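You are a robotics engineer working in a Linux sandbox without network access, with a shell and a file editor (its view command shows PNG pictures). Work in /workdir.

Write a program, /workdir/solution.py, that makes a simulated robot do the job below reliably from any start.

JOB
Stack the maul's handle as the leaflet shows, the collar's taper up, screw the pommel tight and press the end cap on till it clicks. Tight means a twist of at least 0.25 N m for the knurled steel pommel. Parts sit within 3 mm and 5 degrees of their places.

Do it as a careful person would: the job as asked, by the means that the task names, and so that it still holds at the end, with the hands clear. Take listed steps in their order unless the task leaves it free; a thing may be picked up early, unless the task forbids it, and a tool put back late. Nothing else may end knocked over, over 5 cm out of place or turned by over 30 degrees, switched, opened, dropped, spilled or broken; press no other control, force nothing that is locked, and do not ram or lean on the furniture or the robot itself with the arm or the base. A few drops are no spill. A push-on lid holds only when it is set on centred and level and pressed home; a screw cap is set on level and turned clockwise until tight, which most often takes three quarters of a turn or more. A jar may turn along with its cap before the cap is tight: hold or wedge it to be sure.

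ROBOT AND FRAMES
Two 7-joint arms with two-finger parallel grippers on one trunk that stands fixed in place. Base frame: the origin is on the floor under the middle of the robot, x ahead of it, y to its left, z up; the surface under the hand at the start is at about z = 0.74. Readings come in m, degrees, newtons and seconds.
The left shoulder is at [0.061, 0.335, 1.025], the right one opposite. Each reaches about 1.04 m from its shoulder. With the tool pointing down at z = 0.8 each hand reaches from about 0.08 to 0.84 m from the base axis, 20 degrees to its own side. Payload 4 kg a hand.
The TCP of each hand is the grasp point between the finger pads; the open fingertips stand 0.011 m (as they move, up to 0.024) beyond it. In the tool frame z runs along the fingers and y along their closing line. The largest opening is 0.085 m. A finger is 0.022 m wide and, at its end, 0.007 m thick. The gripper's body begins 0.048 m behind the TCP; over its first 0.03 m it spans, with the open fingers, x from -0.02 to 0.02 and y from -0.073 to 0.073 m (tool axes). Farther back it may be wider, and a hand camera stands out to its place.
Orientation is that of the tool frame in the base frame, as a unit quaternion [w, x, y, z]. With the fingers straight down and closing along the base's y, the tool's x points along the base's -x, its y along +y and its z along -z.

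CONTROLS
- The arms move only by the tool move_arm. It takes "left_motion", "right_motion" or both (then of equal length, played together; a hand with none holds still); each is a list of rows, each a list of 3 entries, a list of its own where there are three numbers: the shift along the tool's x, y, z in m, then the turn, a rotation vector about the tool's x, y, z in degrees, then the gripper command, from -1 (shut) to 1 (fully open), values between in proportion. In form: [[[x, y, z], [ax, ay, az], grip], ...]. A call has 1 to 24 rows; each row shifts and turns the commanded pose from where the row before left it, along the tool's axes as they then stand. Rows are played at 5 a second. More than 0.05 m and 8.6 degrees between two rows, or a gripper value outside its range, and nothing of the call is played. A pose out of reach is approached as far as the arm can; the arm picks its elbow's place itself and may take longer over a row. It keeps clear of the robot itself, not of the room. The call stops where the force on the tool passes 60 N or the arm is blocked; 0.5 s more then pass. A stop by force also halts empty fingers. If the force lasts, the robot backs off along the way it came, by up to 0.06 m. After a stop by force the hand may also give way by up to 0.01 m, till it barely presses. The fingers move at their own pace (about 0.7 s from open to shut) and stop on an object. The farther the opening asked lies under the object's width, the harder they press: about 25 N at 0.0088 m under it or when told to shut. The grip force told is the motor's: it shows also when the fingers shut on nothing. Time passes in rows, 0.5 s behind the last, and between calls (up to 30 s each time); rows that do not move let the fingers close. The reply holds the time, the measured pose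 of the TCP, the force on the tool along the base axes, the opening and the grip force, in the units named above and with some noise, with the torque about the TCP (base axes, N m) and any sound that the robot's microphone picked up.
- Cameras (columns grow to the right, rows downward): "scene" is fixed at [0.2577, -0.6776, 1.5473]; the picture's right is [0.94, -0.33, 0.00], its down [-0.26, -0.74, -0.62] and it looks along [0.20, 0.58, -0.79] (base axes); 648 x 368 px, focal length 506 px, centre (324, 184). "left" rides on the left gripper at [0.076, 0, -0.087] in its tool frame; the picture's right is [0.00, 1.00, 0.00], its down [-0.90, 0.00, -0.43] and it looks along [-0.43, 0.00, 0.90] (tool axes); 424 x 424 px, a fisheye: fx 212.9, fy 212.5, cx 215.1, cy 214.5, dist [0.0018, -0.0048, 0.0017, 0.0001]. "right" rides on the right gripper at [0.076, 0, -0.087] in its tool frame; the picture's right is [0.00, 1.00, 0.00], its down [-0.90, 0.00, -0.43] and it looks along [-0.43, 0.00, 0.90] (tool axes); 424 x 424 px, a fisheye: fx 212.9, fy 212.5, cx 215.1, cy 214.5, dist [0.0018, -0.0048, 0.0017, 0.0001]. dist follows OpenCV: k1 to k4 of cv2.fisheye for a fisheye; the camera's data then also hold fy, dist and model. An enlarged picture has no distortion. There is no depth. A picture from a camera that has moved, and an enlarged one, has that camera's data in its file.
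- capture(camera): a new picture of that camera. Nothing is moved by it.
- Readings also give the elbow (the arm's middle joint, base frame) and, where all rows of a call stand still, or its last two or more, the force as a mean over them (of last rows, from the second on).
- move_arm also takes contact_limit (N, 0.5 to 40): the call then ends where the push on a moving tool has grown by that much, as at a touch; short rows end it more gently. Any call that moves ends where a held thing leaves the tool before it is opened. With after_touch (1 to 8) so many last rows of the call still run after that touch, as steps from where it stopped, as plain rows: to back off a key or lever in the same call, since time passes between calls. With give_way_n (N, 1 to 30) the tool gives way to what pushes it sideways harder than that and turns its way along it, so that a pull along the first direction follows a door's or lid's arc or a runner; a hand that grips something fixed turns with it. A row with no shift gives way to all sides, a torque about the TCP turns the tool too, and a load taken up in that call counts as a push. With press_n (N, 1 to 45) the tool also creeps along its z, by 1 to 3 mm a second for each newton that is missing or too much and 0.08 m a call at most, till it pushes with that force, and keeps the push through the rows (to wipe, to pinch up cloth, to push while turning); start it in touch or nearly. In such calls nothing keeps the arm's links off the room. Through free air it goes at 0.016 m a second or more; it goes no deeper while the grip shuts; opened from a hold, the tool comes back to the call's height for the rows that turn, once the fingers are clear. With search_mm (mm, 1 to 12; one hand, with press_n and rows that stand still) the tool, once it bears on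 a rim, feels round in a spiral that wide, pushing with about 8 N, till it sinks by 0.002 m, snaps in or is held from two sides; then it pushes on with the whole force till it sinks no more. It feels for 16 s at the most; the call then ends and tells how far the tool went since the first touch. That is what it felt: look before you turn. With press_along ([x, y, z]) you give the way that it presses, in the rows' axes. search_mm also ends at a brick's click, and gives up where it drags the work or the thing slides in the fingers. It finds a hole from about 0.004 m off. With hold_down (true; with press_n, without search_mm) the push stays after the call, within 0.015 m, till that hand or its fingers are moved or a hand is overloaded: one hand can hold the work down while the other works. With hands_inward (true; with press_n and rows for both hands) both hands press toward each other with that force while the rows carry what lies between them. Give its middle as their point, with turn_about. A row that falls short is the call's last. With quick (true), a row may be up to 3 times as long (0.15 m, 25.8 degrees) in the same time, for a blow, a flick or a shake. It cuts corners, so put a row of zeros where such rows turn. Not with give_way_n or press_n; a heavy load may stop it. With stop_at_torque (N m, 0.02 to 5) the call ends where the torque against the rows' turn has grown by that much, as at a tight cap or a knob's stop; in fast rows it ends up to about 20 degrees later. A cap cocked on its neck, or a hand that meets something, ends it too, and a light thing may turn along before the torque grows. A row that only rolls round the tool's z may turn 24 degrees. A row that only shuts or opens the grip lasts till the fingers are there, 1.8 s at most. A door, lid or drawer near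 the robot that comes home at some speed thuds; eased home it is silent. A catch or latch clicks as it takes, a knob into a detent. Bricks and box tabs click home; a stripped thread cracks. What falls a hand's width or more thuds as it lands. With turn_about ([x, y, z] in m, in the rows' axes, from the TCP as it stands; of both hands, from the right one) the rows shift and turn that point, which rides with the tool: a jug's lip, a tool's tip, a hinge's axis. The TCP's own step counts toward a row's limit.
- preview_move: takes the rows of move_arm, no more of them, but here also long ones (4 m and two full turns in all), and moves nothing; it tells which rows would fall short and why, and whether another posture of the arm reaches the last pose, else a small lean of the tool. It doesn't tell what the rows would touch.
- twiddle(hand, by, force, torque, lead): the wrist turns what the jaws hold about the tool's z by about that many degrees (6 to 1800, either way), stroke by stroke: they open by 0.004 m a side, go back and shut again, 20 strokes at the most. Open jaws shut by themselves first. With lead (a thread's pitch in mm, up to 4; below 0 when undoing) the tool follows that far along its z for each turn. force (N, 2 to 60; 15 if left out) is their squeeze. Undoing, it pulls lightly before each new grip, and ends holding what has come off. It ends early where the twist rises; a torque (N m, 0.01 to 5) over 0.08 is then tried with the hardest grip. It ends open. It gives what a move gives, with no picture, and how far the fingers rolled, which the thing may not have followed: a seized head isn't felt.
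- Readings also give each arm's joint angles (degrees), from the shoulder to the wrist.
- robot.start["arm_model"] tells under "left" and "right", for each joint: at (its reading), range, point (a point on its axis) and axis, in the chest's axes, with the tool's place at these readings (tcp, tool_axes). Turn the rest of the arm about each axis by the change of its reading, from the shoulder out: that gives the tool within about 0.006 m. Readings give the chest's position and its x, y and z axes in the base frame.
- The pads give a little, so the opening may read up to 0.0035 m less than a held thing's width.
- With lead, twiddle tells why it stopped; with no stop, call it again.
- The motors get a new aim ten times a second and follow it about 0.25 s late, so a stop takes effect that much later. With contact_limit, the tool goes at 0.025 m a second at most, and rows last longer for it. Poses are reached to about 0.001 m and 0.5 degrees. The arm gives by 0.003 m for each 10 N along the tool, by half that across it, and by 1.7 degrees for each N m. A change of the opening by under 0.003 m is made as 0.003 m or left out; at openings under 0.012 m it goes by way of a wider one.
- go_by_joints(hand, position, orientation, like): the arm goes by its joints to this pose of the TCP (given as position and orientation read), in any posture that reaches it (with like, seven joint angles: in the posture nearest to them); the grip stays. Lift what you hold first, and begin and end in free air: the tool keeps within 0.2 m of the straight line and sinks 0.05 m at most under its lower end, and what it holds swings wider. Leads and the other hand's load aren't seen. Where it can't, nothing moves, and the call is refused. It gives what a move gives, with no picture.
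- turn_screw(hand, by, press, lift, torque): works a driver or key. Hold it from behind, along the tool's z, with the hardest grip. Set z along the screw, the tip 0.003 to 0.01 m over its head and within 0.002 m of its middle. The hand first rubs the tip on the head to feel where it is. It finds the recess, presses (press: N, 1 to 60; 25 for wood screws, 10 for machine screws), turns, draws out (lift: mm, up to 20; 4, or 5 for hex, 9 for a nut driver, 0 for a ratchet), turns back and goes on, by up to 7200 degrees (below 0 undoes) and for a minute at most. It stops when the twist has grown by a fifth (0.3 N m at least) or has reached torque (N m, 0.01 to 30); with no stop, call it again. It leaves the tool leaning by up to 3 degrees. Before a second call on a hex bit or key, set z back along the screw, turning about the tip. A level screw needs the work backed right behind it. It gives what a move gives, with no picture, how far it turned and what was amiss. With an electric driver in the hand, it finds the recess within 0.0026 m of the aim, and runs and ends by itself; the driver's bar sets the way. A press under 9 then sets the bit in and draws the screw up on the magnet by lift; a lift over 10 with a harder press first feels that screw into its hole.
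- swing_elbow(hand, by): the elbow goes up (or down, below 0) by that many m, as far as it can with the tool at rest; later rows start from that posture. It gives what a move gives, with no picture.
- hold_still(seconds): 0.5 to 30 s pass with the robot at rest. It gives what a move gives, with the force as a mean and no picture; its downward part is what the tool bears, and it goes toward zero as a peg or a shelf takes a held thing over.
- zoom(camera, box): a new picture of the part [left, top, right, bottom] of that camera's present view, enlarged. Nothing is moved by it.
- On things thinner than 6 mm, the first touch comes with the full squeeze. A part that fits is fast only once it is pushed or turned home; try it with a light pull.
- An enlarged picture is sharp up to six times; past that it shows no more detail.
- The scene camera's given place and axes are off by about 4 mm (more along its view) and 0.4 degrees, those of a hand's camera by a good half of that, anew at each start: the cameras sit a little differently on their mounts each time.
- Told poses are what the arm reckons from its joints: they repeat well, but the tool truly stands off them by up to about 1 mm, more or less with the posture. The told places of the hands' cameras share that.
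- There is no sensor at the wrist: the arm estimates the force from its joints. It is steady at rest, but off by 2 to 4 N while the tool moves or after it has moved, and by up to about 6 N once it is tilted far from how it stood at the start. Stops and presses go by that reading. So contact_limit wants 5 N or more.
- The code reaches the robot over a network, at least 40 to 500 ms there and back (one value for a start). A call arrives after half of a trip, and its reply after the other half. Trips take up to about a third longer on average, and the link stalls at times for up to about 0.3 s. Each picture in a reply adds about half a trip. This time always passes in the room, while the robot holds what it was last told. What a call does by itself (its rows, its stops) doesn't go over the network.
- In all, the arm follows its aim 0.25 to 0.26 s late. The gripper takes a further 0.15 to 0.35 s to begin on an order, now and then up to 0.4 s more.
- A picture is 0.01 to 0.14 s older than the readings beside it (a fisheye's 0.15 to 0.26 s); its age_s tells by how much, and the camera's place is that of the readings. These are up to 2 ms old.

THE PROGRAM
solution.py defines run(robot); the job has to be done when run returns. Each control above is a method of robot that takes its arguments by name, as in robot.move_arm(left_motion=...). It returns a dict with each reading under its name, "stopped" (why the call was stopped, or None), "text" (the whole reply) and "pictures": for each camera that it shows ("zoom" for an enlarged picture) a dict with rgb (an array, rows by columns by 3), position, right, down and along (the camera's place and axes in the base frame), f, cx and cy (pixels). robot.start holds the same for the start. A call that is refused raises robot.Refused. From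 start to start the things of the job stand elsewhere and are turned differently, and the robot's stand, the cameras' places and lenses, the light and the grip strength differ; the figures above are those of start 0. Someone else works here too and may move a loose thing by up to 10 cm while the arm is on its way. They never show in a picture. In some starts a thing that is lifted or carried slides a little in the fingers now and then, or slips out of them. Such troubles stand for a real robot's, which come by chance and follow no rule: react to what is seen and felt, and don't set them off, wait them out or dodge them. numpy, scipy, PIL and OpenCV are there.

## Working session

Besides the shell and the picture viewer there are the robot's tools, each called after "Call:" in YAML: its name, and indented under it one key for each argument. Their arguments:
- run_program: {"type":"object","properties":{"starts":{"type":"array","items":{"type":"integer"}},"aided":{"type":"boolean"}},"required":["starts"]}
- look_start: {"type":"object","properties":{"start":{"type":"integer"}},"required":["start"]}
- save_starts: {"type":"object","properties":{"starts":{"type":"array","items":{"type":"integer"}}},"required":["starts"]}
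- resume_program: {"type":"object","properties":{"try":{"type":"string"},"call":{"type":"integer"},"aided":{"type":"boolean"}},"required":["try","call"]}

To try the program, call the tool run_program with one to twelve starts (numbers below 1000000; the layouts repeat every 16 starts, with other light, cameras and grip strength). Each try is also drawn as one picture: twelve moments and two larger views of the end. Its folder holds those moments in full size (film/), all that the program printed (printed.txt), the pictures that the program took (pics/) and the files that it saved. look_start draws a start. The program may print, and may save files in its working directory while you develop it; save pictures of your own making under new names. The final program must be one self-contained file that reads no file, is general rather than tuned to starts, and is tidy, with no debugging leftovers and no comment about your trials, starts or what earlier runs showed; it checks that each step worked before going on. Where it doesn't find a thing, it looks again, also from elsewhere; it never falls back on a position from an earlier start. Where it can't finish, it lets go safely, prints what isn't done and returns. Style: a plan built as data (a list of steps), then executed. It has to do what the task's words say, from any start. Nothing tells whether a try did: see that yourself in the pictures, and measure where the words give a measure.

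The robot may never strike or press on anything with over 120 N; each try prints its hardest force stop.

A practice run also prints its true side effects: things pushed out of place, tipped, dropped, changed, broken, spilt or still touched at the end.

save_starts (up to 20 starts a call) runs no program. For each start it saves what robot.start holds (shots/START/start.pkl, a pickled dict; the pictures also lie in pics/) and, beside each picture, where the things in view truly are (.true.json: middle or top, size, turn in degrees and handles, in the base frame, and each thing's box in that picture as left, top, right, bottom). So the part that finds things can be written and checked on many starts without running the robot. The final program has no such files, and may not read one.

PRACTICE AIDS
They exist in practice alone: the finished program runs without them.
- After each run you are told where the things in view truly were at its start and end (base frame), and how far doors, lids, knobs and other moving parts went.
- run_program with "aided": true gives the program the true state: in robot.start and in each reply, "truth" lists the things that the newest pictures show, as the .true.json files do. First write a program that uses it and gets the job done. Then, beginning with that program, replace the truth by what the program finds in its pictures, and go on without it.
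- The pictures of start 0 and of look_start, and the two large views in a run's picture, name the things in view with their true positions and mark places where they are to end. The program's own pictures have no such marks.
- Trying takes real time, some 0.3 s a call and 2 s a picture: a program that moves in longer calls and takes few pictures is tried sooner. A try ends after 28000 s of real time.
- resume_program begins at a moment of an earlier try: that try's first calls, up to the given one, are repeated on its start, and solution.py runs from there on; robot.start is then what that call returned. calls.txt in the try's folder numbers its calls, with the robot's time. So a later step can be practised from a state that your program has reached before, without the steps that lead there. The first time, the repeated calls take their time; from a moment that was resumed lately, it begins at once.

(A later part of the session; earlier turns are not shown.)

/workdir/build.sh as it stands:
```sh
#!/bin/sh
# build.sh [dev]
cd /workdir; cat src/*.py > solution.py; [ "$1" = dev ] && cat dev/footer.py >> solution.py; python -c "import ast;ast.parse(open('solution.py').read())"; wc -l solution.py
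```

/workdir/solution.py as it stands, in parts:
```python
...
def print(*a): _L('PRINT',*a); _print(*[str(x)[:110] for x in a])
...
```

```bash
cd /workdir && ./build.sh && wc -l solution.py && awk 'length>120' solution.py | wc -l && python -c "import ast,sys; ast.parse(open('solution.py').read()); print('ok')" && sed -n 1,420p solution.py
```

```text
1731 solution.py
1731 solution.py
0
ok
"""Assembles the leather-handled maul: stacks the handle, screws the pommel tight and presses the cap on.

Things are found by laying models of their edges onto the hand cameras' pictures.
Lengths are in metres and angles in degrees unless a name says otherwise.
"""
import copy
import math
from collections import Counter
from dataclasses import dataclass, field
from itertools import product
from typing import Callable

import cv2
import numpy as np
from scipy import ndimage
from scipy.spatial.transform import Rotation

HANDLE = ("collar", "black", "red", "shim", "orange", "cream", "orange", "cream", "shim", "red", "black")
PARTS = HANDLE + ("pommel", "cap")
ONE_WAY_UP = ("collar", "cap")

MM = 0.001
UP = np.array([0.0, 0.0, 1.0])
TABLE_Z = 0.740
BOARD_Z = 0.754
BOARD_HALF = np.array([0.17, 0.36])
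SHIM_RISE = 0.008
HEAD_RADIUS = 0.029
HEAD_HEIGHT = 0.072
TANG_HEIGHT = 0.193
THREAD_PITCH_MM = 1.25
THREAD_START = 0.0057
CAP_SEAT = 0.1855

HOVER_Z = 0.83
TRAVEL_Z = 1.0
SURVEY_Z = 1.09
SIDEWAYS = np.array([0.0, 72.0, 0.0])
STEEP = 55
CLEARLY = 0.42
FAINTLY = 0.3
TRIES = 12


class Setback(Exception):
    """Something went wrong that a fresh look and another try may mend."""


class Unfinished(Exception):
    """The job can't be taken further."""


def unit(vector):
    return np.asarray(vector, float) / np.linalg.norm(vector)


def apart(a, b):
    """Distance between two places as seen from above."""
    return math.hypot(a[0] - b[0], a[1] - b[1])


def at_height(point, z):
    return np.array([point[0], point[1], z])


def heading(degrees):
    return np.array([math.cos(math.radians(degrees)), math.sin(math.radians(degrees)), 0.0])


def bearing(vector):
    return math.degrees(math.atan2(vector[1], vector[0]))


def turn(vector_degrees):
    return Rotation.from_rotvec(vector_degrees, degrees=True).as_matrix()


def turn_of(matrix):
    return Rotation.from_matrix(matrix).as_rotvec(degrees=True)


def tilt_of(axis):
    return math.degrees(math.acos(np.clip(axis[2], -1.0, 1.0)))


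def corner_angle(a, b, opposite):
    """The angle between a triangle's sides a and b."""
    return math.degrees(math.acos(np.clip((a * a + b * b - opposite * opposite) / (2 * a * b), -1.0, 1.0)))


def circle(centre, radius, axis=UP, count=24):
    angles = np.linspace(0, 2 * np.pi, count, endpoint=False)
    return centre + radius * np.c_[np.cos(angles), np.sin(angles)] @ np.linalg.svd(axis[None])[2][1:]


def circles(centre, radii, axis):
    return np.vstack([circle(centre, radius, axis) for radius in radii])


# ---------------------------------------------------------------- shapes

class Shape:
    """A turned solid, given by its section: (radius, height) corners in mm, counter-clockwise."""

    CELL = 0.25 * MM

    def __init__(self, section, unsure=(0.0, 0.0)):
        corners = np.array(section, float) * MM
        self.radius, self.height = corners.max(axis=0)
        self.corners = corners - [0.0, self.height / 2]
        self.unsure = np.array(unsure) - self.height / 2
        sides = np.roll(corners, -1, axis=0) - corners
        self.normals = np.c_[sides[:, 1], -sides[:, 0]] / np.linalg.norm(sides, axis=1)[:, None]
        cells = np.round(corners / self.CELL).astype(np.int32) + [0, 2]
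        solid = np.zeros(cells.max(axis=0)[::-1] + 3, np.uint8)
        self.solid = cv2.erode(cv2.fillPoly(solid, [cells], 1), np.ones((5, 5), np.uint8)) > 0

    def depth(self, axis):
        """How far it reaches below its centre when its axis points that way."""
        return (self.corners[:, 0] * math.hypot(axis[0], axis[1]) - self.corners[:, 1] * axis[2]).max()

    def hides(self, points, eye):
        """Which of the points, in the shape's own axes, lie behind it as seen from the eye."""
        rays = eye - points
        rays /= np.linalg.norm(rays, axis=1)[:, None]
        steps = np.geomspace(0.8 * MM, math.hypot(2 * self.radius, self.height), 36)
        probes = points[:, None] + rays[:, None] * steps[:, None]
        rows = np.clip((probes[..., 2] + self.height / 2) / self.CELL + 2.5, 0, self.solid.shape[0] - 1)
        columns = np.minimum(np.hypot(probes[..., 0], probes[..., 1]) / self.CELL + 0.5, self.solid.shape[1] - 1)
        return self.solid[rows.astype(int), columns.astype(int)].any(axis=1)

    def outline(self, centre, axis, eye):
        """Points on the edges that the eye sees, and the edges' directions there."""
        toward = eye - centre
        across = unit(np.cross(axis, toward + 1e-6))
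        frame = np.c_[np.cross(across, axis), across, axis]
        eye = toward @ frame
        spacing = self.radius / 12
        points, tangents = [], []
        for i, (r, z) in enumerate(self.corners):
            normal, next_corner = self.normals[i], self.corners[(i + 1) % len(self.corners)]
            previous = self.normals[i - 1]
            if r > 0 and previous[0] * normal[1] > previous[1] * normal[0]:
                angles = np.linspace(0, 2 * np.pi, max(24, int(2 * np.pi * r / spacing)), endpoint=False)
                c, s = np.cos(angles), np.sin(angles)
                before, after = (n[0] * (eye[0] * c - r) + n[1] * (eye[2] - z) > 0 for n in (previous, normal))
                seen = (before ^ after) | (before & after & (previous @ normal < 0.9))
                points.append(np.c_[r * c, r * s, np.full_like(c, z)][seen])
                tangents.append(np.c_[-s, c, 0 * c][seen])
            graze = (r - normal[1] * (eye[2] - z) / normal[0]) / eye[0] if normal[0] > 0.05 else 2.0
            if abs(graze) < 1:
                side = next_corner - (r, z)
                count = max(1, int(np.linalg.norm(side) / spacing))
                line = (r, z) + side * ((np.arange(count) + 0.5) / count)[:, None]
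                for s in (math.sqrt(1 - graze ** 2), -math.sqrt(1 - graze ** 2)):
                    points.append(np.c_[line[:, 0] * graze, line[:, 0] * s, line[:, 1]])
                    tangents.append(np.tile(unit([side[0] * graze, side[0] * s, side[1]]), (count, 1)))
        points, tangents = np.vstack(points), np.vstack(tangents)
        keep = ~self.hides(points, eye) & ~((points[:, 2] > self.unsure[0]) & (points[:, 2] < self.unsure[1]))
        return centre + points[keep] @ frame.T, tangents[keep] @ frame.T


def washer(radius, height):
    """A leather washer; its rounded edges make it look a little smaller than it is."""
    return Shape([(5.9, 0), (radius - 0.45, 0), (radius - 0.15, height), (5.35, height)])


SHAPES = {
    "collar": Shape([(5.4, 0), (20.8, 0), (20.8, 8), (15.5, 13), (5.5, 13)]),
    "black": washer(15, 9),
    "red": washer(16, 9),
    "orange": washer(17, 11),
    "cream": washer(17, 11),
    "shim": Shape([(5.7, 0), (16.25, 0), (16.25, 3), (5.7, 3)]),
    "pommel": Shape([(4.4, 0), (15, 0), (18, 4), (18, 13), (4.4, 13)]),
    "cap": Shape([(4.4, 0), (8.7, 0), (8.9, 7.2), (8.65, 7.2), (8.25, 9), (7, 10.6), (5.1, 11.9), (2.7, 12.7), (0, 13),
                  (0, 8), (4.4, 8)]),
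}


def maul_shape(stacked):
    """The head with its tang and the given parts on it; the loose parts' own edges are left out."""
    section = [(0, 0), (27, 0), (29, 2), (29, 68), (27, 70), (23, 70), (23, 72)]
    z = HEAD_HEIGHT / MM
    for kind in stacked:
        radius, height = SHAPES[kind].radius / MM - 0.01 * len(section), SHAPES[kind].height / MM
        section += [(radius, z), (radius, z + height)]
        z += height
    unsure = (HEAD_HEIGHT + MM / 10, (z + 0.1) * MM) if stacked else (0.0, 0.0)
    if z < 167:
        section += [(4.95, z), (4.95, 167)]
        z = 168.5
    section += [(4, z), (4, 191), (3, 191), (3, 193), (0, 193)]
    return Shape(section, unsure)


# ---------------------------------------------------------------- pictures

class Camera:
    """Where a camera stands and how it maps the room to pixels."""

    def __init__(self, data, correction=np.zeros(6)):
        axes = np.c_[data["right"], data["down"], data["along"]]
        self.eye = data["position"] + axes @ correction[:3]
        self.axes = axes @ turn(correction[3:])
        self.focal = np.array([data["f"], data.get("fy", data["f"])])
        self.middle = np.array([data["cx"], data["cy"]])
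        self.fisheye = data.get("model") == "fisheye"
        self.dist = data.get("dist")

    def project(self, points):
        local = (np.asarray(points) - self.eye) @ self.axes
        if not self.fisheye:
            return self.middle + self.focal * local[..., :2] / np.maximum(local[..., 2:], 1e-3)
        off_axis = np.linalg.norm(local[..., :2], axis=-1, keepdims=True) + 1e-9
        angle = np.arctan2(off_axis, local[..., 2:])
        angle = angle * (1 + sum(k * angle ** (2 * i + 2) for i, k in enumerate(self.dist)))
        return self.middle + self.focal * local[..., :2] * angle / off_axis

    def on_level(self, point, z):
        """Where the line of sight through the point meets the level z."""
        return self.eye + (point - self.eye) * (z - self.eye[2]) / (point[2] - self.eye[2])


def sample(image, pixels):
    """The image's values at the given pixels, which may have any leading shape."""
    flat = np.asarray(pixels, np.float32).reshape(-1, 2)
    width = min(len(flat), 1024)
    padded = np.resize(flat, (-(-len(flat) // width), width, 2))
    values = cv2.remap(image, padded, None, cv2.INTER_LINEAR, borderMode=cv2.BORDER_REPLICATE)
    return values.reshape(-1, *image.shape[2:])[:len(flat)].reshape(*np.shape(pixels)[:-1], *image.shape[2:])


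def edge_tensor(rgb, blur):
    """Per pixel the three numbers that give the colour edge's strength across any direction."""
    smooth = cv2.GaussianBlur(np.log(rgb.astype(np.float32) + 30), (0, 0), blur)
    gx, gy = (cv2.Sobel(smooth, -1, dx, 1 - dx, scale=1 / 8) for dx in (1, 0))
    return np.dstack([(gx * gx).mean(axis=2), (gx * gy).mean(axis=2), (gy * gy).mean(axis=2)])


def strength_across(tensor, normals):
    nx, ny = normals[..., 0], normals[..., 1]
    return np.sqrt(np.maximum(tensor[..., 0] * nx * nx + 2 * tensor[..., 1] * nx * ny + tensor[..., 2] * ny * ny, 0))


class View(Camera):
    """A picture, with the means to lay the edges of a model onto it."""

    def __init__(self, picture, correction=np.zeros(6)):
        super().__init__(picture, correction)
        self.rgb = np.ascontiguousarray(picture["rgb"])
        self.tensor = edge_tensor(self.rgb, 1.0)
        self.faint = 0.008 + 1.5 * float(np.median(np.sqrt(self.tensor[..., 0] + self.tensor[..., 2])))

    def softened(self):
        """The same view with its edges spread out, for laying on outlines that are only roughly right."""
        soft = copy.copy(self)
        soft.tensor, soft.faint = edge_tensor(self.rgb, 3.5), self.faint / 2
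        return soft

    def shows(self, pixels, margin=2):
        size = np.array(self.rgb.shape[1::-1])
        inside = ((pixels >= margin) & (pixels < size - margin)).all(axis=-1)
        return inside & (np.linalg.norm(pixels - size / 2, axis=-1) < 0.52 * size[0]) if self.fisheye else inside

    def colours(self, points):
        """The logarithms of red, green and blue at each of the points."""
        return np.log(sample(cv2.GaussianBlur(self.rgb, (0, 0), 0.8), self.project(points)) + 8.0)

    def colour(self, points):
        return np.median(self.colours(points), axis=0)

    def trace(self, points, tangents):
        """The pixels of edge points and the edges' normals in the picture."""
        pixels = self.project(points)
        along = self.project(points + 1e-4 * tangents) - pixels
        normals = along[:, ::-1] * [1, -1]
        return pixels, normals / (np.linalg.norm(normals, axis=1)[:, None] + 1e-12)

    def strength(self, pixels, normals):
        return strength_across(sample(self.tensor, pixels), normals) * self.shows(pixels)

    def agreement(self, points, tangents):
        """From 0 to 1: how much of the model's outline lies on sharp edges of the picture."""
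        pixels, normals = self.trace(points, tangents)
        steps = np.array([-4.0, -0.6, 0.0, 0.6, 4.0])
        across = self.strength(pixels[:, None] + normals[:, None] * steps[:, None], normals[:, None])
        along = self.strength(pixels, normals[:, ::-1] * [1, -1])
        ridge = across[:, 1:4].max(axis=1) - np.maximum(across[:, [0, 4]].mean(axis=1), 0.7 * along)
        ridge = np.maximum(ridge, 0)
        return float(np.mean(ridge / (ridge + self.faint)))

    def slide(self, points, tangents, ways, reach, count=22):
        """The shift along two ways, up to the reach, that lays the outline best on the edges, and its worth."""
        pixels, normals = self.trace(points, tangents)
        rates = np.stack([(self.project(points + 1e-4 * way) - pixels) / 1e-4 for way in ways])
        count = int(min(reach * np.linalg.norm(rates, axis=2).mean(axis=1).max() / 1.5, count)) + 1
        steps = np.linspace(-reach, reach, 2 * count + 1)
        shifts = np.stack(np.meshgrid(steps, steps), axis=-1).reshape(-1, 2)
        few = slice(None, None, max(1, len(points) // 70))
        edges = self.strength(pixels[few] + np.einsum("sw,wnk->snk", shifts, rates[:, few]), normals[few])
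        worth = (edges / (edges + 2 * self.faint)).mean(axis=1)
        return shifts[worth.argmax()] @ np.array(ways), float(worth.max())

    def snap(self, points, tangents, motions, slack, spans=(5, 4, 3, 2, 2), first=0.0):
        """Amounts of the given small motions of the points that put them on the nearest edges.

        Each motion is an array like the points; slack is how far each may plausibly go."""
        motions, amounts = np.array(motions), np.zeros(len(motions)) + first
        stiffness = np.diag(1 / np.square(slack))
        for span in spans:
            moved = points + np.tensordot(amounts, motions, 1)
            pixels, normals = self.trace(moved, tangents)
            steps = np.arange(-span - 0.5, span + 0.75, 0.5)
            edges = self.strength(pixels[:, None] + normals[:, None] * steps[:, None], normals[:, None])
            peaks = (edges[:, 1:-1] > edges[:, :-2]) & (edges[:, 1:-1] >= edges[:, 2:])
            best = 1 + (np.sqrt(edges[:, 1:-1]) * peaks * np.exp(-0.5 * (steps[1:-1] / span) ** 2)).argmax(axis=1)
            low, top, high = (edges[np.arange(len(best)), best + k] for k in (-1, 0, 1))
            gaps = steps[best] + np.clip(0.25 * (high - low) / np.maximum(2 * top - low - high, 1e-9), -0.5, 0.5)
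            trust = peaks.any(axis=1) * top ** 2 / (top ** 2 + self.faint ** 2)
            rates = ((self.project(moved + 1e-4 * motions) - pixels) / 1e-4 * normals).sum(axis=2).T
            change = np.zeros(len(motions))
            for _ in range(4):
                weights = 0.25 * trust / (1 + ((gaps - rates @ change) / (0.4 * span)) ** 2)
                change = np.linalg.solve(rates.T @ (weights[:, None] * rates) + stiffness,
                                         rates.T @ (weights * gaps) - stiffness @ amounts)
            amounts += change
        return amounts

    def fit(self, shape, centre, axis, reach, height_slack, tilt_slack):
        """The shape's centre, axis and agreement after moving it onto the picture's edges."""
        level = np.eye(3)[:2]
        if reach:
            centre = centre + self.slide(*shape.outline(centre, axis, self.eye), level, reach)[0]
        start = centre
        for spans in [(10, 7, 5)] * (tilt_slack > 3) + [(5, 4, 3), (3, 2, 2)]:
            points, tangents = shape.outline(centre, axis, self.eye)
            points = points + (start - centre)
            hinges = np.linalg.svd(axis[None])[2][1:]
            motions = [np.broadcast_to(way, points.shape) for way in np.eye(3)]
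            motions += [np.cross(hinge, points - start) for hinge in hinges]
            slack = [0.02, 0.02, height_slack] + [math.radians(tilt_slack)] * 2
            first = np.r_[centre - start, 0, 0]
            amounts = self.snap(points, tangents, motions, slack, spans, first)
            centre, axis = start + amounts[:3], turn(np.degrees(amounts[3:] @ hinges)) @ axis
        return centre, axis, self.agreement(*shape.outline(centre, axis, self.eye))


def camera_correction(sightings, z):
    """The shift and turn, in its own axes, that makes a camera see one upright maul in all the sightings.

    Each sighting is a view with the maul's centre and axis in it; z is the centre's true height.
    Also gives the largest misfit that is left."""
    rows, misfits = [], []
    for (view, centre, axis), rise in product(sightings, (-0.03, 0.09)):
        point = centre + rise * axis
        rows.append(np.c_[view.axes, np.radians(np.cross(view.axes.T, point - view.eye).T), -np.eye(3)[:, :2]])
        misfits.append((z + rise) * UP - point)
    rows, misfits = np.vstack(rows), np.concatenate(misfits)
    stiffness = np.diag([0.1] * 3 + [0.001] * 3 + [0.0] * 2) ** 2
    solution = np.linalg.solve(rows.T @ rows + stiffness, rows.T @ misfits)
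    return solution[:6], np.abs(rows @ solution - misfits).max()


# ---------------------------------------------------------------- finding things

@dataclass
class Board:
    """The grey board, its long side across the robot."""
    centre: np.ndarray
    yaw: float

    def place(self, x, y):
        return self.centre + x * heading(self.yaw) + y * heading(self.yaw + 90)

    def edge(self, point):
        """How far inside the nearest edge the point is, and the way out across that edge."""
        ways = [heading(self.yaw + 90 * k) for k in range(4)]
        depths = [BOARD_HALF[k % 2] - (point - self.centre) @ way for k, way in enumerate(ways)]
        return min(depths), ways[int(np.argmin(depths))]

    def level(self, point):
        return BOARD_Z if self.edge(point)[0] > 0 else TABLE_Z

    def rim(self, count=24):
        """Points along the edges and the way out at each."""
        points, ways = [], []
        for k in range(4):
            out, along = heading(self.yaw + 90 * k), heading(self.yaw + 90 * k + 90)
            spread = np.linspace(-0.98, 0.98, count)[:, None] * BOARD_HALF[1 - k % 2]
            points.append(self.centre + BOARD_HALF[k % 2] * out + spread * along)
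            ways.append(np.tile(out, (count, 1)))
        return np.vstack(points), np.vstack(ways)


def find_board(views):
    """The board, as the rectangle that is grey inside and has the table's green round it; None if unseen."""
    cell = 2 * MM
    xs, ys = np.arange(-0.1, 1.1, cell), np.arange(-0.9, 0.9, cell)
    grid = np.dstack([*np.meshgrid(xs, ys), np.full((len(ys), len(xs)), BOARD_Z)])
    greens = []
    for view in views:
        pixels = view.project(grid)
        light = np.log(cv2.blur(sample(view.rgb, pixels).astype(np.float32), (3, 3)) + 10)
        greens.append(np.where(view.shows(pixels), greenness_of(light), np.nan))

    def contrast(board):
        points, ways = board.rim()
        outside, inside = ((points + side * ways - grid[0, 0])[:, :2] / cell for side in (0.004, -0.004))
        return sum(np.nansum(np.clip(sample(green, outside) - sample(green, inside), -0.15, 0.15))
                   for green in greens) / (0.15 * len(points))

    def best_near(board, reach, step, yaws):
        shifts = np.arange(-reach, reach + step / 2, step)
        return max((Board(board.centre + [dx, dy, 0], board.yaw + yaw) for dx in shifts for dy in shifts
                    for yaw in yaws), key=contrast)

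    scores = []
    for yaw in range(-10, 11, 2):
        points, ways = Board(np.zeros(3), yaw).rim()
```

```bash
cd /workdir && sed -n 420,860p solution.py
```

```text
        points, ways = Board(np.zeros(3), yaw).rim()
        kernel = np.zeros((451, 301), np.float32)
        for side in (0.005, 0.012, -0.005, -0.012):
            columns, rows = np.round((points + side * ways)[:, :2] / cell + (150, 225)).astype(int).T
            kernel[rows, columns] = np.sign(side)
        score = sum(cv2.filter2D(np.nan_to_num(np.clip(green, -0.1, 0.4), nan=0.1), -1, kernel) for green in greens)
        scores.append((score.max(), yaw, grid.reshape(-1, 3)[score.argmax()]))
    _, yaw, centre = max(scores, key=lambda entry: entry[0])
    board = best_near(Board(centre, yaw), 0.008, 0.002, np.arange(-1.5, 1.6, 0.5))
    return board if contrast(board) > 0.4 else None


def level_edges(view, middle, half, z):
    """A millimetre grid on the level z, the edges that the view shows there, and how strong a faint one is."""
    xs, ys = (middle[k] + np.arange(-half[k], half[k], MM) for k in range(2))
    grid = np.dstack([*np.meshgrid(xs, ys), np.full((len(ys), len(xs)), z)])
    pixels = view.project(grid)
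    tensor = edge_tensor(sample(cv2.GaussianBlur(view.rgb, (0, 0), 0.7), pixels), 1.0)
    faint = 0.004 + 2 * np.median(np.sqrt(tensor[..., 0] + tensor[..., 2]))
    return grid, tensor * view.shows(pixels)[..., None], faint


def peaks_of(score, grid, spacing, least):
    peaks = (score == ndimage.maximum_filter(score, spacing)) & (score > least)
    return list(grid[peaks][np.argsort(-score[peaks])])


def round_things(view, middle, half, z, radii, least):
    """Places on the level z that have edges all round them within the radii (mm), the clearest first."""
    grid, tensor, faint = level_edges(view, middle, half, z)
    votes = []
    for angle in range(0, 360, 20):
        way = heading(angle)[:2]
        edge = np.maximum(strength_across(tensor, way) - strength_across(tensor, heading(angle + 90)), 0)
        spoke = np.zeros((2 * radii[1] + 1,) * 2, np.uint8)
        cv2.line(spoke, *(tuple(int(round(v)) for v in radii[1] + r * way) for r in radii), 1)
        votes.append(cv2.dilate((edge / (edge + faint)).astype(np.float32), spoke, borderValue=0))
    return peaks_of(cv2.GaussianBlur(np.sort(votes, axis=0)[1:10].mean(axis=0), (0, 0), 1.0), grid, sum(radii), least)


def lumps(view, middle, half, z, known):
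    """Places on the level z with edges that run more than one way, apart from those of the known balls."""
    grid, tensor, faint = level_edges(view, middle, half, z)
    tensor = tensor / (tensor[..., :1] + tensor[..., 2:] + (2 * faint) ** 2)
    for *centre, radius in known:
        column, row = (view.on_level(np.array(centre), z) - grid[0, 0])[:2] / MM
        cv2.circle(tensor, (round(column), round(row)), round(radius / MM) + 4, (0, 0, 0), -1)
    xx, xy, yy = cv2.GaussianBlur(cv2.blur(tensor, (44, 44)), (0, 0), 5).transpose(2, 0, 1)
    return peaks_of((xx + yy) / 2 - np.hypot((xx - yy) / 2, xy), grid, 25, 0.012)


@dataclass(eq=False)
class Part:
    """A loose part; its votes add up how well each kind has matched it in all pictures."""
    kind: str
    centre: np.ndarray
    axis: np.ndarray
    agreement: float = 1.0
    votes: Counter = field(default_factory=Counter)

    @property
    def shape(self):
        return SHAPES[self.kind]

    @property
    def thin(self):
        return self.shape.height < 0.005

    @property
    def balls(self):
        """Balls (x, y, z, radius) that fill it."""
        half = self.shape.height / 2
        return [[*point, half] for point in circle(self.centre, self.shape.radius - half, self.axis, 12)]

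    @property
    def on_rest(self):
        """Whether it is a shim that lies level on a rest, where the fingers can reach below it."""
        return self.thin and self.centre[2] > BOARD_Z + SHIM_RISE - MM and tilt_of(self.axis) < 6

    @property
    def hard_to_catch(self):
        return self.thin and not self.on_rest

    @property
    def sure(self):
        rival = max((vote for kind, vote in self.votes.items() if kind != self.kind), default=0.0)
        return self.votes[self.kind] - rival > 0.15

    def support(self, view):
        """How strongly its view speaks for it: the better it agrees and the longer the edges it explains."""
        length = len(self.shape.outline(self.centre, self.axis, view.eye)[0]) * self.shape.radius
        return (self.agreement - 0.3) * length / 2.4

    def worth(self, view):
        """A measure like support for comparing poses, in which the part's size doesn't count."""
        return self.agreement + self.support(view) * 0.024 / self.shape.radius

    def resembles(self, other):
        return (self.kind == other.kind and np.linalg.norm(self.centre - other.centre) < 0.0045
                and self.axis @ other.axis > math.cos(math.radians(9)))


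def warmth_of(colour):
    return colour[..., 0] - colour[..., 2]


def greenness_of(colour):
    return colour[..., 1] - (colour[..., 0] + colour[..., 2]) / 2


def kinds_by_colour(view, middle, radius, surround, grey, axis=UP):
    """The kinds of part that the colours of a round face allow; grey is the board's colour."""
    colour = view.colour(circles(middle, radius * np.array([0.5, 0.62, 0.75]), axis))
    red, green, blue = colour - grey
    warmth, light = red - blue, colour.max() - view.colour(surround).max()
    hue = (red - green) / max(warmth, 0.1)
    if warmth > 0.2 and hue > 0.76:
        return ["red"]
    if warmth > 0.3:
        allowed = {"orange": hue > 0.36, "collar": hue < 0.42, "shim": hue < 0.42, "cap": hue < 0.36 and warmth > 0.55}
    else:
        # Glare whitens a brass face but leaves its walls yellow.
        warmths = warmth_of(view.colours(circles(middle, radius * np.linspace(0.05, 1.25, 40), axis)) - grey)
        glaring = light > -0.15 and np.percentile(warmths, 97) > 0.28
        allowed = {"pommel": True, "black": light < 0.3, "cream": light > -0.15, "collar": glaring, "shim": glaring}
    return [kind for kind in allowed if allowed[kind]]


def resting_fit(view, kind, spot, board, grey):
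    """Centre, axis and agreement of a part of that kind lying near the spot, flat or else propped up."""
    shape, (depth, out) = SHAPES[kind], board.edge(spot)
    levels = [BOARD_Z] * int(depth > -0.012) + [TABLE_Z] * int(depth < 0)
    flat = max((view.fit(shape, view.on_level(spot, level + shape.height / 2), UP, 0.009, 0.0007, 0.5)
                for level in levels), key=lambda fit: fit[2])
    if kind == "shim" and warmth_of(view.colour(circle(flat[0], 0.002)) - grey) > 0.2:
        return view.fit(shape, view.on_level(flat[0], BOARD_Z + SHIM_RISE + shape.height / 2), UP, 0.002, 0.0007, 0.5)
    guesses = []
    if -0.03 < depth < 0.008:
        guesses += [(BOARD_Z, tilt * np.cross(UP, out)) for tilt in (28, 40, 52)]
    if flat[2] < 0.55:
        guesses += [(levels[0] + shape.height / 2 + 0.004, 18 * heading(way)) for way in range(0, 360, 60)]
    fits = [view.fit(shape, view.on_level(spot, z), turn(tilt) @ UP, 0.011, 0.002, 10) for z, tilt in guesses]
    return max([flat] + [fit for fit in fits if tilt_of(fit[1]) > 5 and fit[2] > flat[2] + 0.05],
               key=lambda fit: fit[2])


def odd_fit(view, kind, spot, board):
    """The part of that kind that fits best near the spot when it may be piled, propped, on edge or upside down."""
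    shape, soft, parts = SHAPES[kind], view.softened(), []
    tilts = (22, 42, 65, 90) + (120, 155) * (kind in ONE_WAY_UP)
    groups = [[(turn(tilt * heading(way)) @ UP, 0.0) for way in range(0, 360, 20)] for tilt in tilts]
    groups += [[(UP, 0.0), (UP, 0.006), (UP, 0.012)]] + [[(-UP, 0.0)]] * (kind in ONE_WAY_UP)
    for poses in groups:
        guesses = []
        for axis, rise in poses:
            centre = view.on_level(spot, board.level(spot) + shape.depth(axis) + rise)
            shift, match = soft.slide(*shape.outline(centre, axis, view.eye), np.eye(3)[:2], 0.014, count=10)
            guesses.append((match, centre + shift, axis))
        guesses.sort(key=lambda guess: -guess[0])
        parts += [Part(kind, *view.fit(shape, centre, axis, 0.002, 0.002, 10)) for _, centre, axis in guesses[:4]]
    return max(parts, key=lambda part: part.worth(view))


def identify(view, spot, small, board, grey, earlier=None):
    """The part that the view shows resting at the spot, or None; earlier is what was known of it."""
    kinds = kinds_by_colour(view, spot, 0.008 if small else 0.016, circle(spot, 0.032), grey)
    votes = Counter(earlier.votes if earlier else {})
    parts = [Part(kind, *resting_fit(view, kind, spot, board, grey), votes) for kind in kinds
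             if (kind == "cap") == small]
    parts = [part for part in parts if part.agreement > CLEARLY]
    votes.update({part.kind: part.support(view) for part in parts})
    return next((part for part in parts if votes[part.kind] == max(votes.values())), None)


def identify_odd(view, spot, kinds, board, grey):
    """The part of one of the kinds that the view shows near the spot in whatever pose, or None."""
    parts = []
    for kind in kinds:
        part = odd_fit(view, kind, spot, board)
        allowed = kinds_by_colour(view, part.centre, part.shape.radius, circle(part.centre, 0.032), grey, part.axis)
        # Bright steel mirrors the board, so its edges are faint.
        if kind in allowed and part.agreement > (0.5 if kind == "pommel" else 0.6):
            part.votes[kind] = part.support(view)
            parts.append(part)
    return max(parts, key=lambda part: part.worth(view), default=None)
# ---------------------------------------------------------------- arms

def tool_axes(yaw, lean=(0.0, 0.0, 0.0)):
    """The tool's axes when it points down, is turned by the yaw and then leans about its own axes."""
    return turn(yaw * UP) @ np.diag([-1.0, 1.0, -1.0]) @ turn(lean)


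def levelling_pitch(axis):
    """The lean about the closing line that sets upright an axis given in the tool's axes."""
    return -math.degrees(math.atan2(-axis[0], -axis[2]))


def righting_pitch(axis):
    """The lean that tips a steep part (axis in the tool's axes) over to fall upright, or a flipped one on edge."""
    pitch = levelling_pitch(axis)
    return float(np.clip(pitch - math.copysign(40, pitch), -60, 30))


def tip_length(opening):
    """How far the fingertips stand beyond the TCP."""
    return math.sqrt(0.0575 ** 2 - (opening / 2 - 0.0055) ** 2) - 0.033


def hand_depth(axes, opening):
    """How high above the board the TCP has to stay for the fingertips, and for the camera to clear what lies there."""
    return max(0.011 * abs(axes[2, 0]) - tip_length(opening) * axes[2, 2], 0.015 - axes[2] @ [0.098, 0.0, -0.085])


def hand_clearance(position, axes, width, opening, balls):
    """The least gap between balls (x, y, z, radius) and the hand whose fingers close from the opening to the width."""
    tip, outer = tip_length(width), opening / 2 + 0.009
    # Each box: x from, x to, |y| from, |y| to, z from, z to, rounding.
    boxes = np.array([[-0.011, 0.011, width / 2, outer, -0.03, tip, 0.0],
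                      [-0.02, 0.02, 0.0, outer + 0.028, -0.085, -0.015, 0.0],
                      [-0.055, 0.098, 0.0, 0.018, -0.12, -0.085, 0.0],
                      [0.0, 0.079, 0.0, 0.046, -0.165, -0.14, 0.0],
                      [0.0, 0.0, 0.0, 0.0, -0.3, -0.09, 0.042]])
    local = (balls[:, :3] - position) @ axes
    local[:, 1] = np.abs(local[:, 1])
    outside = np.maximum(boxes[:, None, 0:6:2] - local, local - boxes[:, None, 1:6:2]).clip(0)
    return (np.linalg.norm(outside, axis=2) - boxes[:, 6:] - balls[:, 3]).min()


class Arm:
    """One arm with its gripper and camera; both arms share the newest readings."""

    UPPER_ARM, FOREARM, WRIST = 0.421, 0.314, 0.31
    REACH = (0.27, 0.715)

    def __init__(self, robot, side, readings):
        self.robot, self.side, self.readings = robot, side, readings
        self.sign = 1 if side == "left" else -1
        self.shoulder = np.array([0.061, 0.335 * self.sign, 1.025])
        self.rest_yaw = 180 - 90 * self.sign
        self.lens = robot.start["pictures"][side]
        self.mount = {key: self.axes.T @ self.lens[key] for key in ("right", "down", "along")}
        self.mount_offset = self.axes.T @ (self.lens["position"] - self.position)
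        self.correction = np.zeros(6)
        self.grey = np.zeros(3)
        self.grip = 1.0
        self.parked = False
        self.stalled = False
        self.sounds = []

    @property
    def position(self):
        return np.array(self.readings[self.side + "_position"])

    @property
    def axes(self):
        return Rotation.from_quat(np.roll(self.readings[self.side + "_orientation"], -1)).as_matrix()

    @property
    def opening(self):
        return self.readings[self.side + "_opening"]

    @property
    def joints(self):
        return self.readings[self.side + "_joint angles"]

    @property
    def yaw(self):
        rough = self.middle_yaw(self.position) - self.sign * self.joints[6]
        return rough + (bearing(self.axes[:, 1]) - 90 - rough + 180) % 360 - 180

    @property
    def lean(self):
        return turn_of(tool_axes(self.yaw).T @ self.axes)

    @property
    def wound_up(self):
        """Whether the arm has stalled, or its shoulder has tipped over backward and turned toward its stop."""
        return self.stalled or self.joints[1] < 0 and abs(self.joints[0]) > 90

    def middle_yaw(self, position):
        """The yaw at which the last joint stands in the middle of its range."""
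        return bearing(position - self.shoulder) + 180

    def easy_yaw(self, position, yaw):
        middle = self.middle_yaw(position)
        return float(np.clip(yaw, middle - 100, middle + 100))

    def within_reach(self, position, pointing=-UP):
        """The position, drawn toward or away from the shoulder on its level until the arm reaches it."""
        wrist = position - self.WRIST * pointing - self.shoulder
        near, far = (math.sqrt(max(reach ** 2 - wrist[2] ** 2, 0.01)) for reach in self.REACH)
        out = math.hypot(wrist[0], wrist[1])
        return position + at_height(wrist, 0.0) * (np.clip(out, near, far) / out - 1)

    def reaches(self, position, pointing=-UP):
        return apart(self.within_reach(position, pointing), position) < MM

    def posture_for(self, position, axes, backward=False):
        """The joint angles for a pose with the elbow on top and the wrist bent forward, or else backward."""
        wrist = position - self.WRIST * axes[:, 2] - self.shoulder
        span = np.linalg.norm(wrist)
        raised = tilt_of(wrist / span) - corner_angle(self.UPPER_ARM, span, self.FOREARM)
        bent = 180 - corner_angle(self.UPPER_ARM, self.FOREARM, span)
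        forearm = turn(bearing(wrist) * UP) @ turn([0.0, raised + bent, 0.0])
        roll, flex, twist = Rotation.from_matrix(forearm.T @ axes).as_euler("ZYZ", degrees=True)
        hand = [roll % 360 - 180, -flex, twist] if backward else [roll, flex, twist % 360 - 180]
        angles = [-bearing(wrist), raised, 0.0, bent, *hand]
        return [angle * self.sign if joint % 2 == 0 else angle for joint, angle in enumerate(angles)]

    def strain(self, position, axes):
        """How far the worst joint is from its easy angle in that pose; 1 is as far as is safe."""
        easy, safe = np.array([[15, 40, 0, 80, 0, 75, 0], [60, 60, 60, 50, 80, 38, 150]])
        return (np.abs(self.posture_for(position, axes) - easy * [self.sign, 1, 1, 1, 1, 1, 1]) / safe).max()

    def can_travel(self, position, axes):
        """Whether the wrist bends far enough to keep these axes at the travelling height above the position."""
        above = self.within_reach(at_height(position, TRAVEL_Z), axes[:, 2])
        return self.posture_for(above, axes)[5] < 114

    def ask(self, control, **arguments):
        try:
            return getattr(self.robot, control)(**arguments)
        except self.robot.Refused as refusal:
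            raise Setback(f"{control} was refused: {refusal}") from refusal

    def call(self, control, **arguments):
        """Uses a control that moves the arm, and keeps its readings and sounds."""
        reply = self.ask(control, **arguments)
        self.readings.update(reply)
        self.sounds.append(str(reply.get("heard", "")))
        self.parked = False
        return reply

    def rows(self, waypoints, step, degrees=7.0):
        """The rows that lead through waypoints (position, yaw, lean), bending the way to stay within reach."""
        position, axes, rows = self.position, self.axes, []
        start = np.r_[position, self.yaw, self.lean]
        for waypoint in waypoints:
            change = np.r_[waypoint] - start
            swing = abs(change[3]) + np.linalg.norm(change[4:])
            count = max(1, math.ceil(np.linalg.norm(change[:3]) / step), math.ceil(swing / degrees))
            for pose in start + np.outer(np.arange(1, count + 1) / count, change):
                next_axes = tool_axes(pose[3], pose[4:])
                shift = self.within_reach(pose[:3], next_axes[:, 2]) - position
                shift *= min(1.0, 1.2 * step / (np.linalg.norm(shift) + 1e-9))
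                rows.append([(axes.T @ shift).tolist(), turn_of(axes.T @ next_axes).tolist(), self.grip])
                position, axes = position + shift, next_axes
            start = start + change
        return rows

    def play(self, rows, **limits):
        """Plays the rows and tells why they were stopped, if they were."""
        for first in range(0, len(rows), 24):
            stopped = self.call("move_arm", **{self.side + "_motion": rows[first:first + 24]}, **limits)["stopped"]
            if stopped:
                return stopped
        return None

    def waypoint(self, position, yaw=None, lean=None):
        return position, self.yaw if yaw is None else yaw, self.lean if lean is None else lean

    def glide(self, waypoints):
        stopped = self.play(self.rows(waypoints, 0.04))
        if stopped:
            raise Setback(f"the {self.side} arm was stopped: {stopped}")

    def move(self, position, yaw=None, lean=None, via=(), precision=0.005):
        """Goes through free air to the pose, by way of other positions, and makes sure of arriving."""
        goal = self.waypoint(position, yaw, lean)
        target = self.within_reach(position, tool_axes(*goal[1:])[:, 2])
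        waypoints = [self.waypoint(via[0])] + [(point, *goal[1:]) for point in via[1:]] if via else []
        if via:
            self.lift_elbow()
        for _ in range(3):
            self.glide(waypoints + [goal])
            miss, waypoints = np.linalg.norm(self.position - target), []
            if miss < precision or miss > 0.02:
                break
        if miss > 0.005:
            self.stalled = True
            raise Setback(f"the {self.side} arm fell short")

    def feel(self, position, yaw=None, lean=None, limit=6, step=0.005):
        """Goes slowly to the pose and tells whether it got there untouched."""
        return not self.play(self.rows([self.waypoint(position, yaw, lean)], step), contact_limit=limit)

    def lift_elbow(self):
        """Raises the elbow if it has strayed out to the side, where a wall may be."""
        if self.sign * self.readings[self.side + "_elbow"][1] > max(0.43, self.sign * self.position[1] + 0.02):
            self.call("swing_elbow", hand=self.side, by=0.2)

    def rise(self, z=TRAVEL_Z):
        if self.position[2] < z - 0.005:
            self.move(at_height(self.position, z))

    def set_opening(self, opening):
        """Sets the opening that the next rows ask for."""
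        self.grip = float(np.clip(opening / 0.085 * 2 - 1, -1, 1))

    def work_fingers(self, opening):
        self.set_opening(opening)
        self.play([[[0.0] * 3, [0.0] * 3, self.grip]])

    def park(self):
        if not self.parked:
            self.unwind()
            self.move(np.array([0.40, 0.43 * self.sign, 1.08]), 180 - 60 * self.sign, np.zeros(3),
                      via=[at_height(self.position, max(self.position[2], TRAVEL_Z))])
            self.parked = True

    def go_by_joints(self, position, axes, like):
        """Goes to the pose in the posture nearest to the given one, and tells whether it got there."""
        orientation = np.roll(Rotation.from_matrix(axes).as_quat(), 1)
        try:
            return not self.call("go_by_joints", hand=self.side, position=list(map(float, position)),
                                 orientation=orientation.tolist(), like=list(map(float, like)))["stopped"]
        except Setback:
            return False

    def take_posture(self):
        """Goes to the posture from which the whole board is reached without a twist of the arm."""
        return any(self.go_by_joints([x, y * self.sign, z], tool_axes(180 - 60 * self.sign), [0, 10, 0, 85, 0, 85, 60])
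                   for x, y, z in ((0.42, 0.30, 1.10), (0.40, 0.42, 1.15), (0.50, 0.25, 1.12)))

    def unwind(self):
        """Takes the posture anew if the arm is wound up, going back toward its side until that can be done."""
        if self.wound_up:
            self.stalled = False
            for point in np.linspace(at_height(self.position, 1.08), [0.42, 0.30 * self.sign, 1.10], 5):
                self.glide([self.waypoint(point)])
                if self.position[2] > 1.03 and self.take_posture():
                    return

    def look(self, points=None):
        """A view from the hand's camera: all it sees, or enlarged round the points."""
        if points is None:
            return View(self.ask("capture", camera=self.side)["pictures"][self.side], self.correction)
        pose = {key: self.axes @ way for key, way in self.mount.items()}
        camera = Camera({**self.lens, **pose, "position": self.position + self.axes @ self.mount_offset})
        pixels, size = camera.project(points), self.lens["rgb"].shape[0]
        low, high = pixels.min(axis=0).clip(0, size), pixels.max(axis=0).clip(0, size)
```

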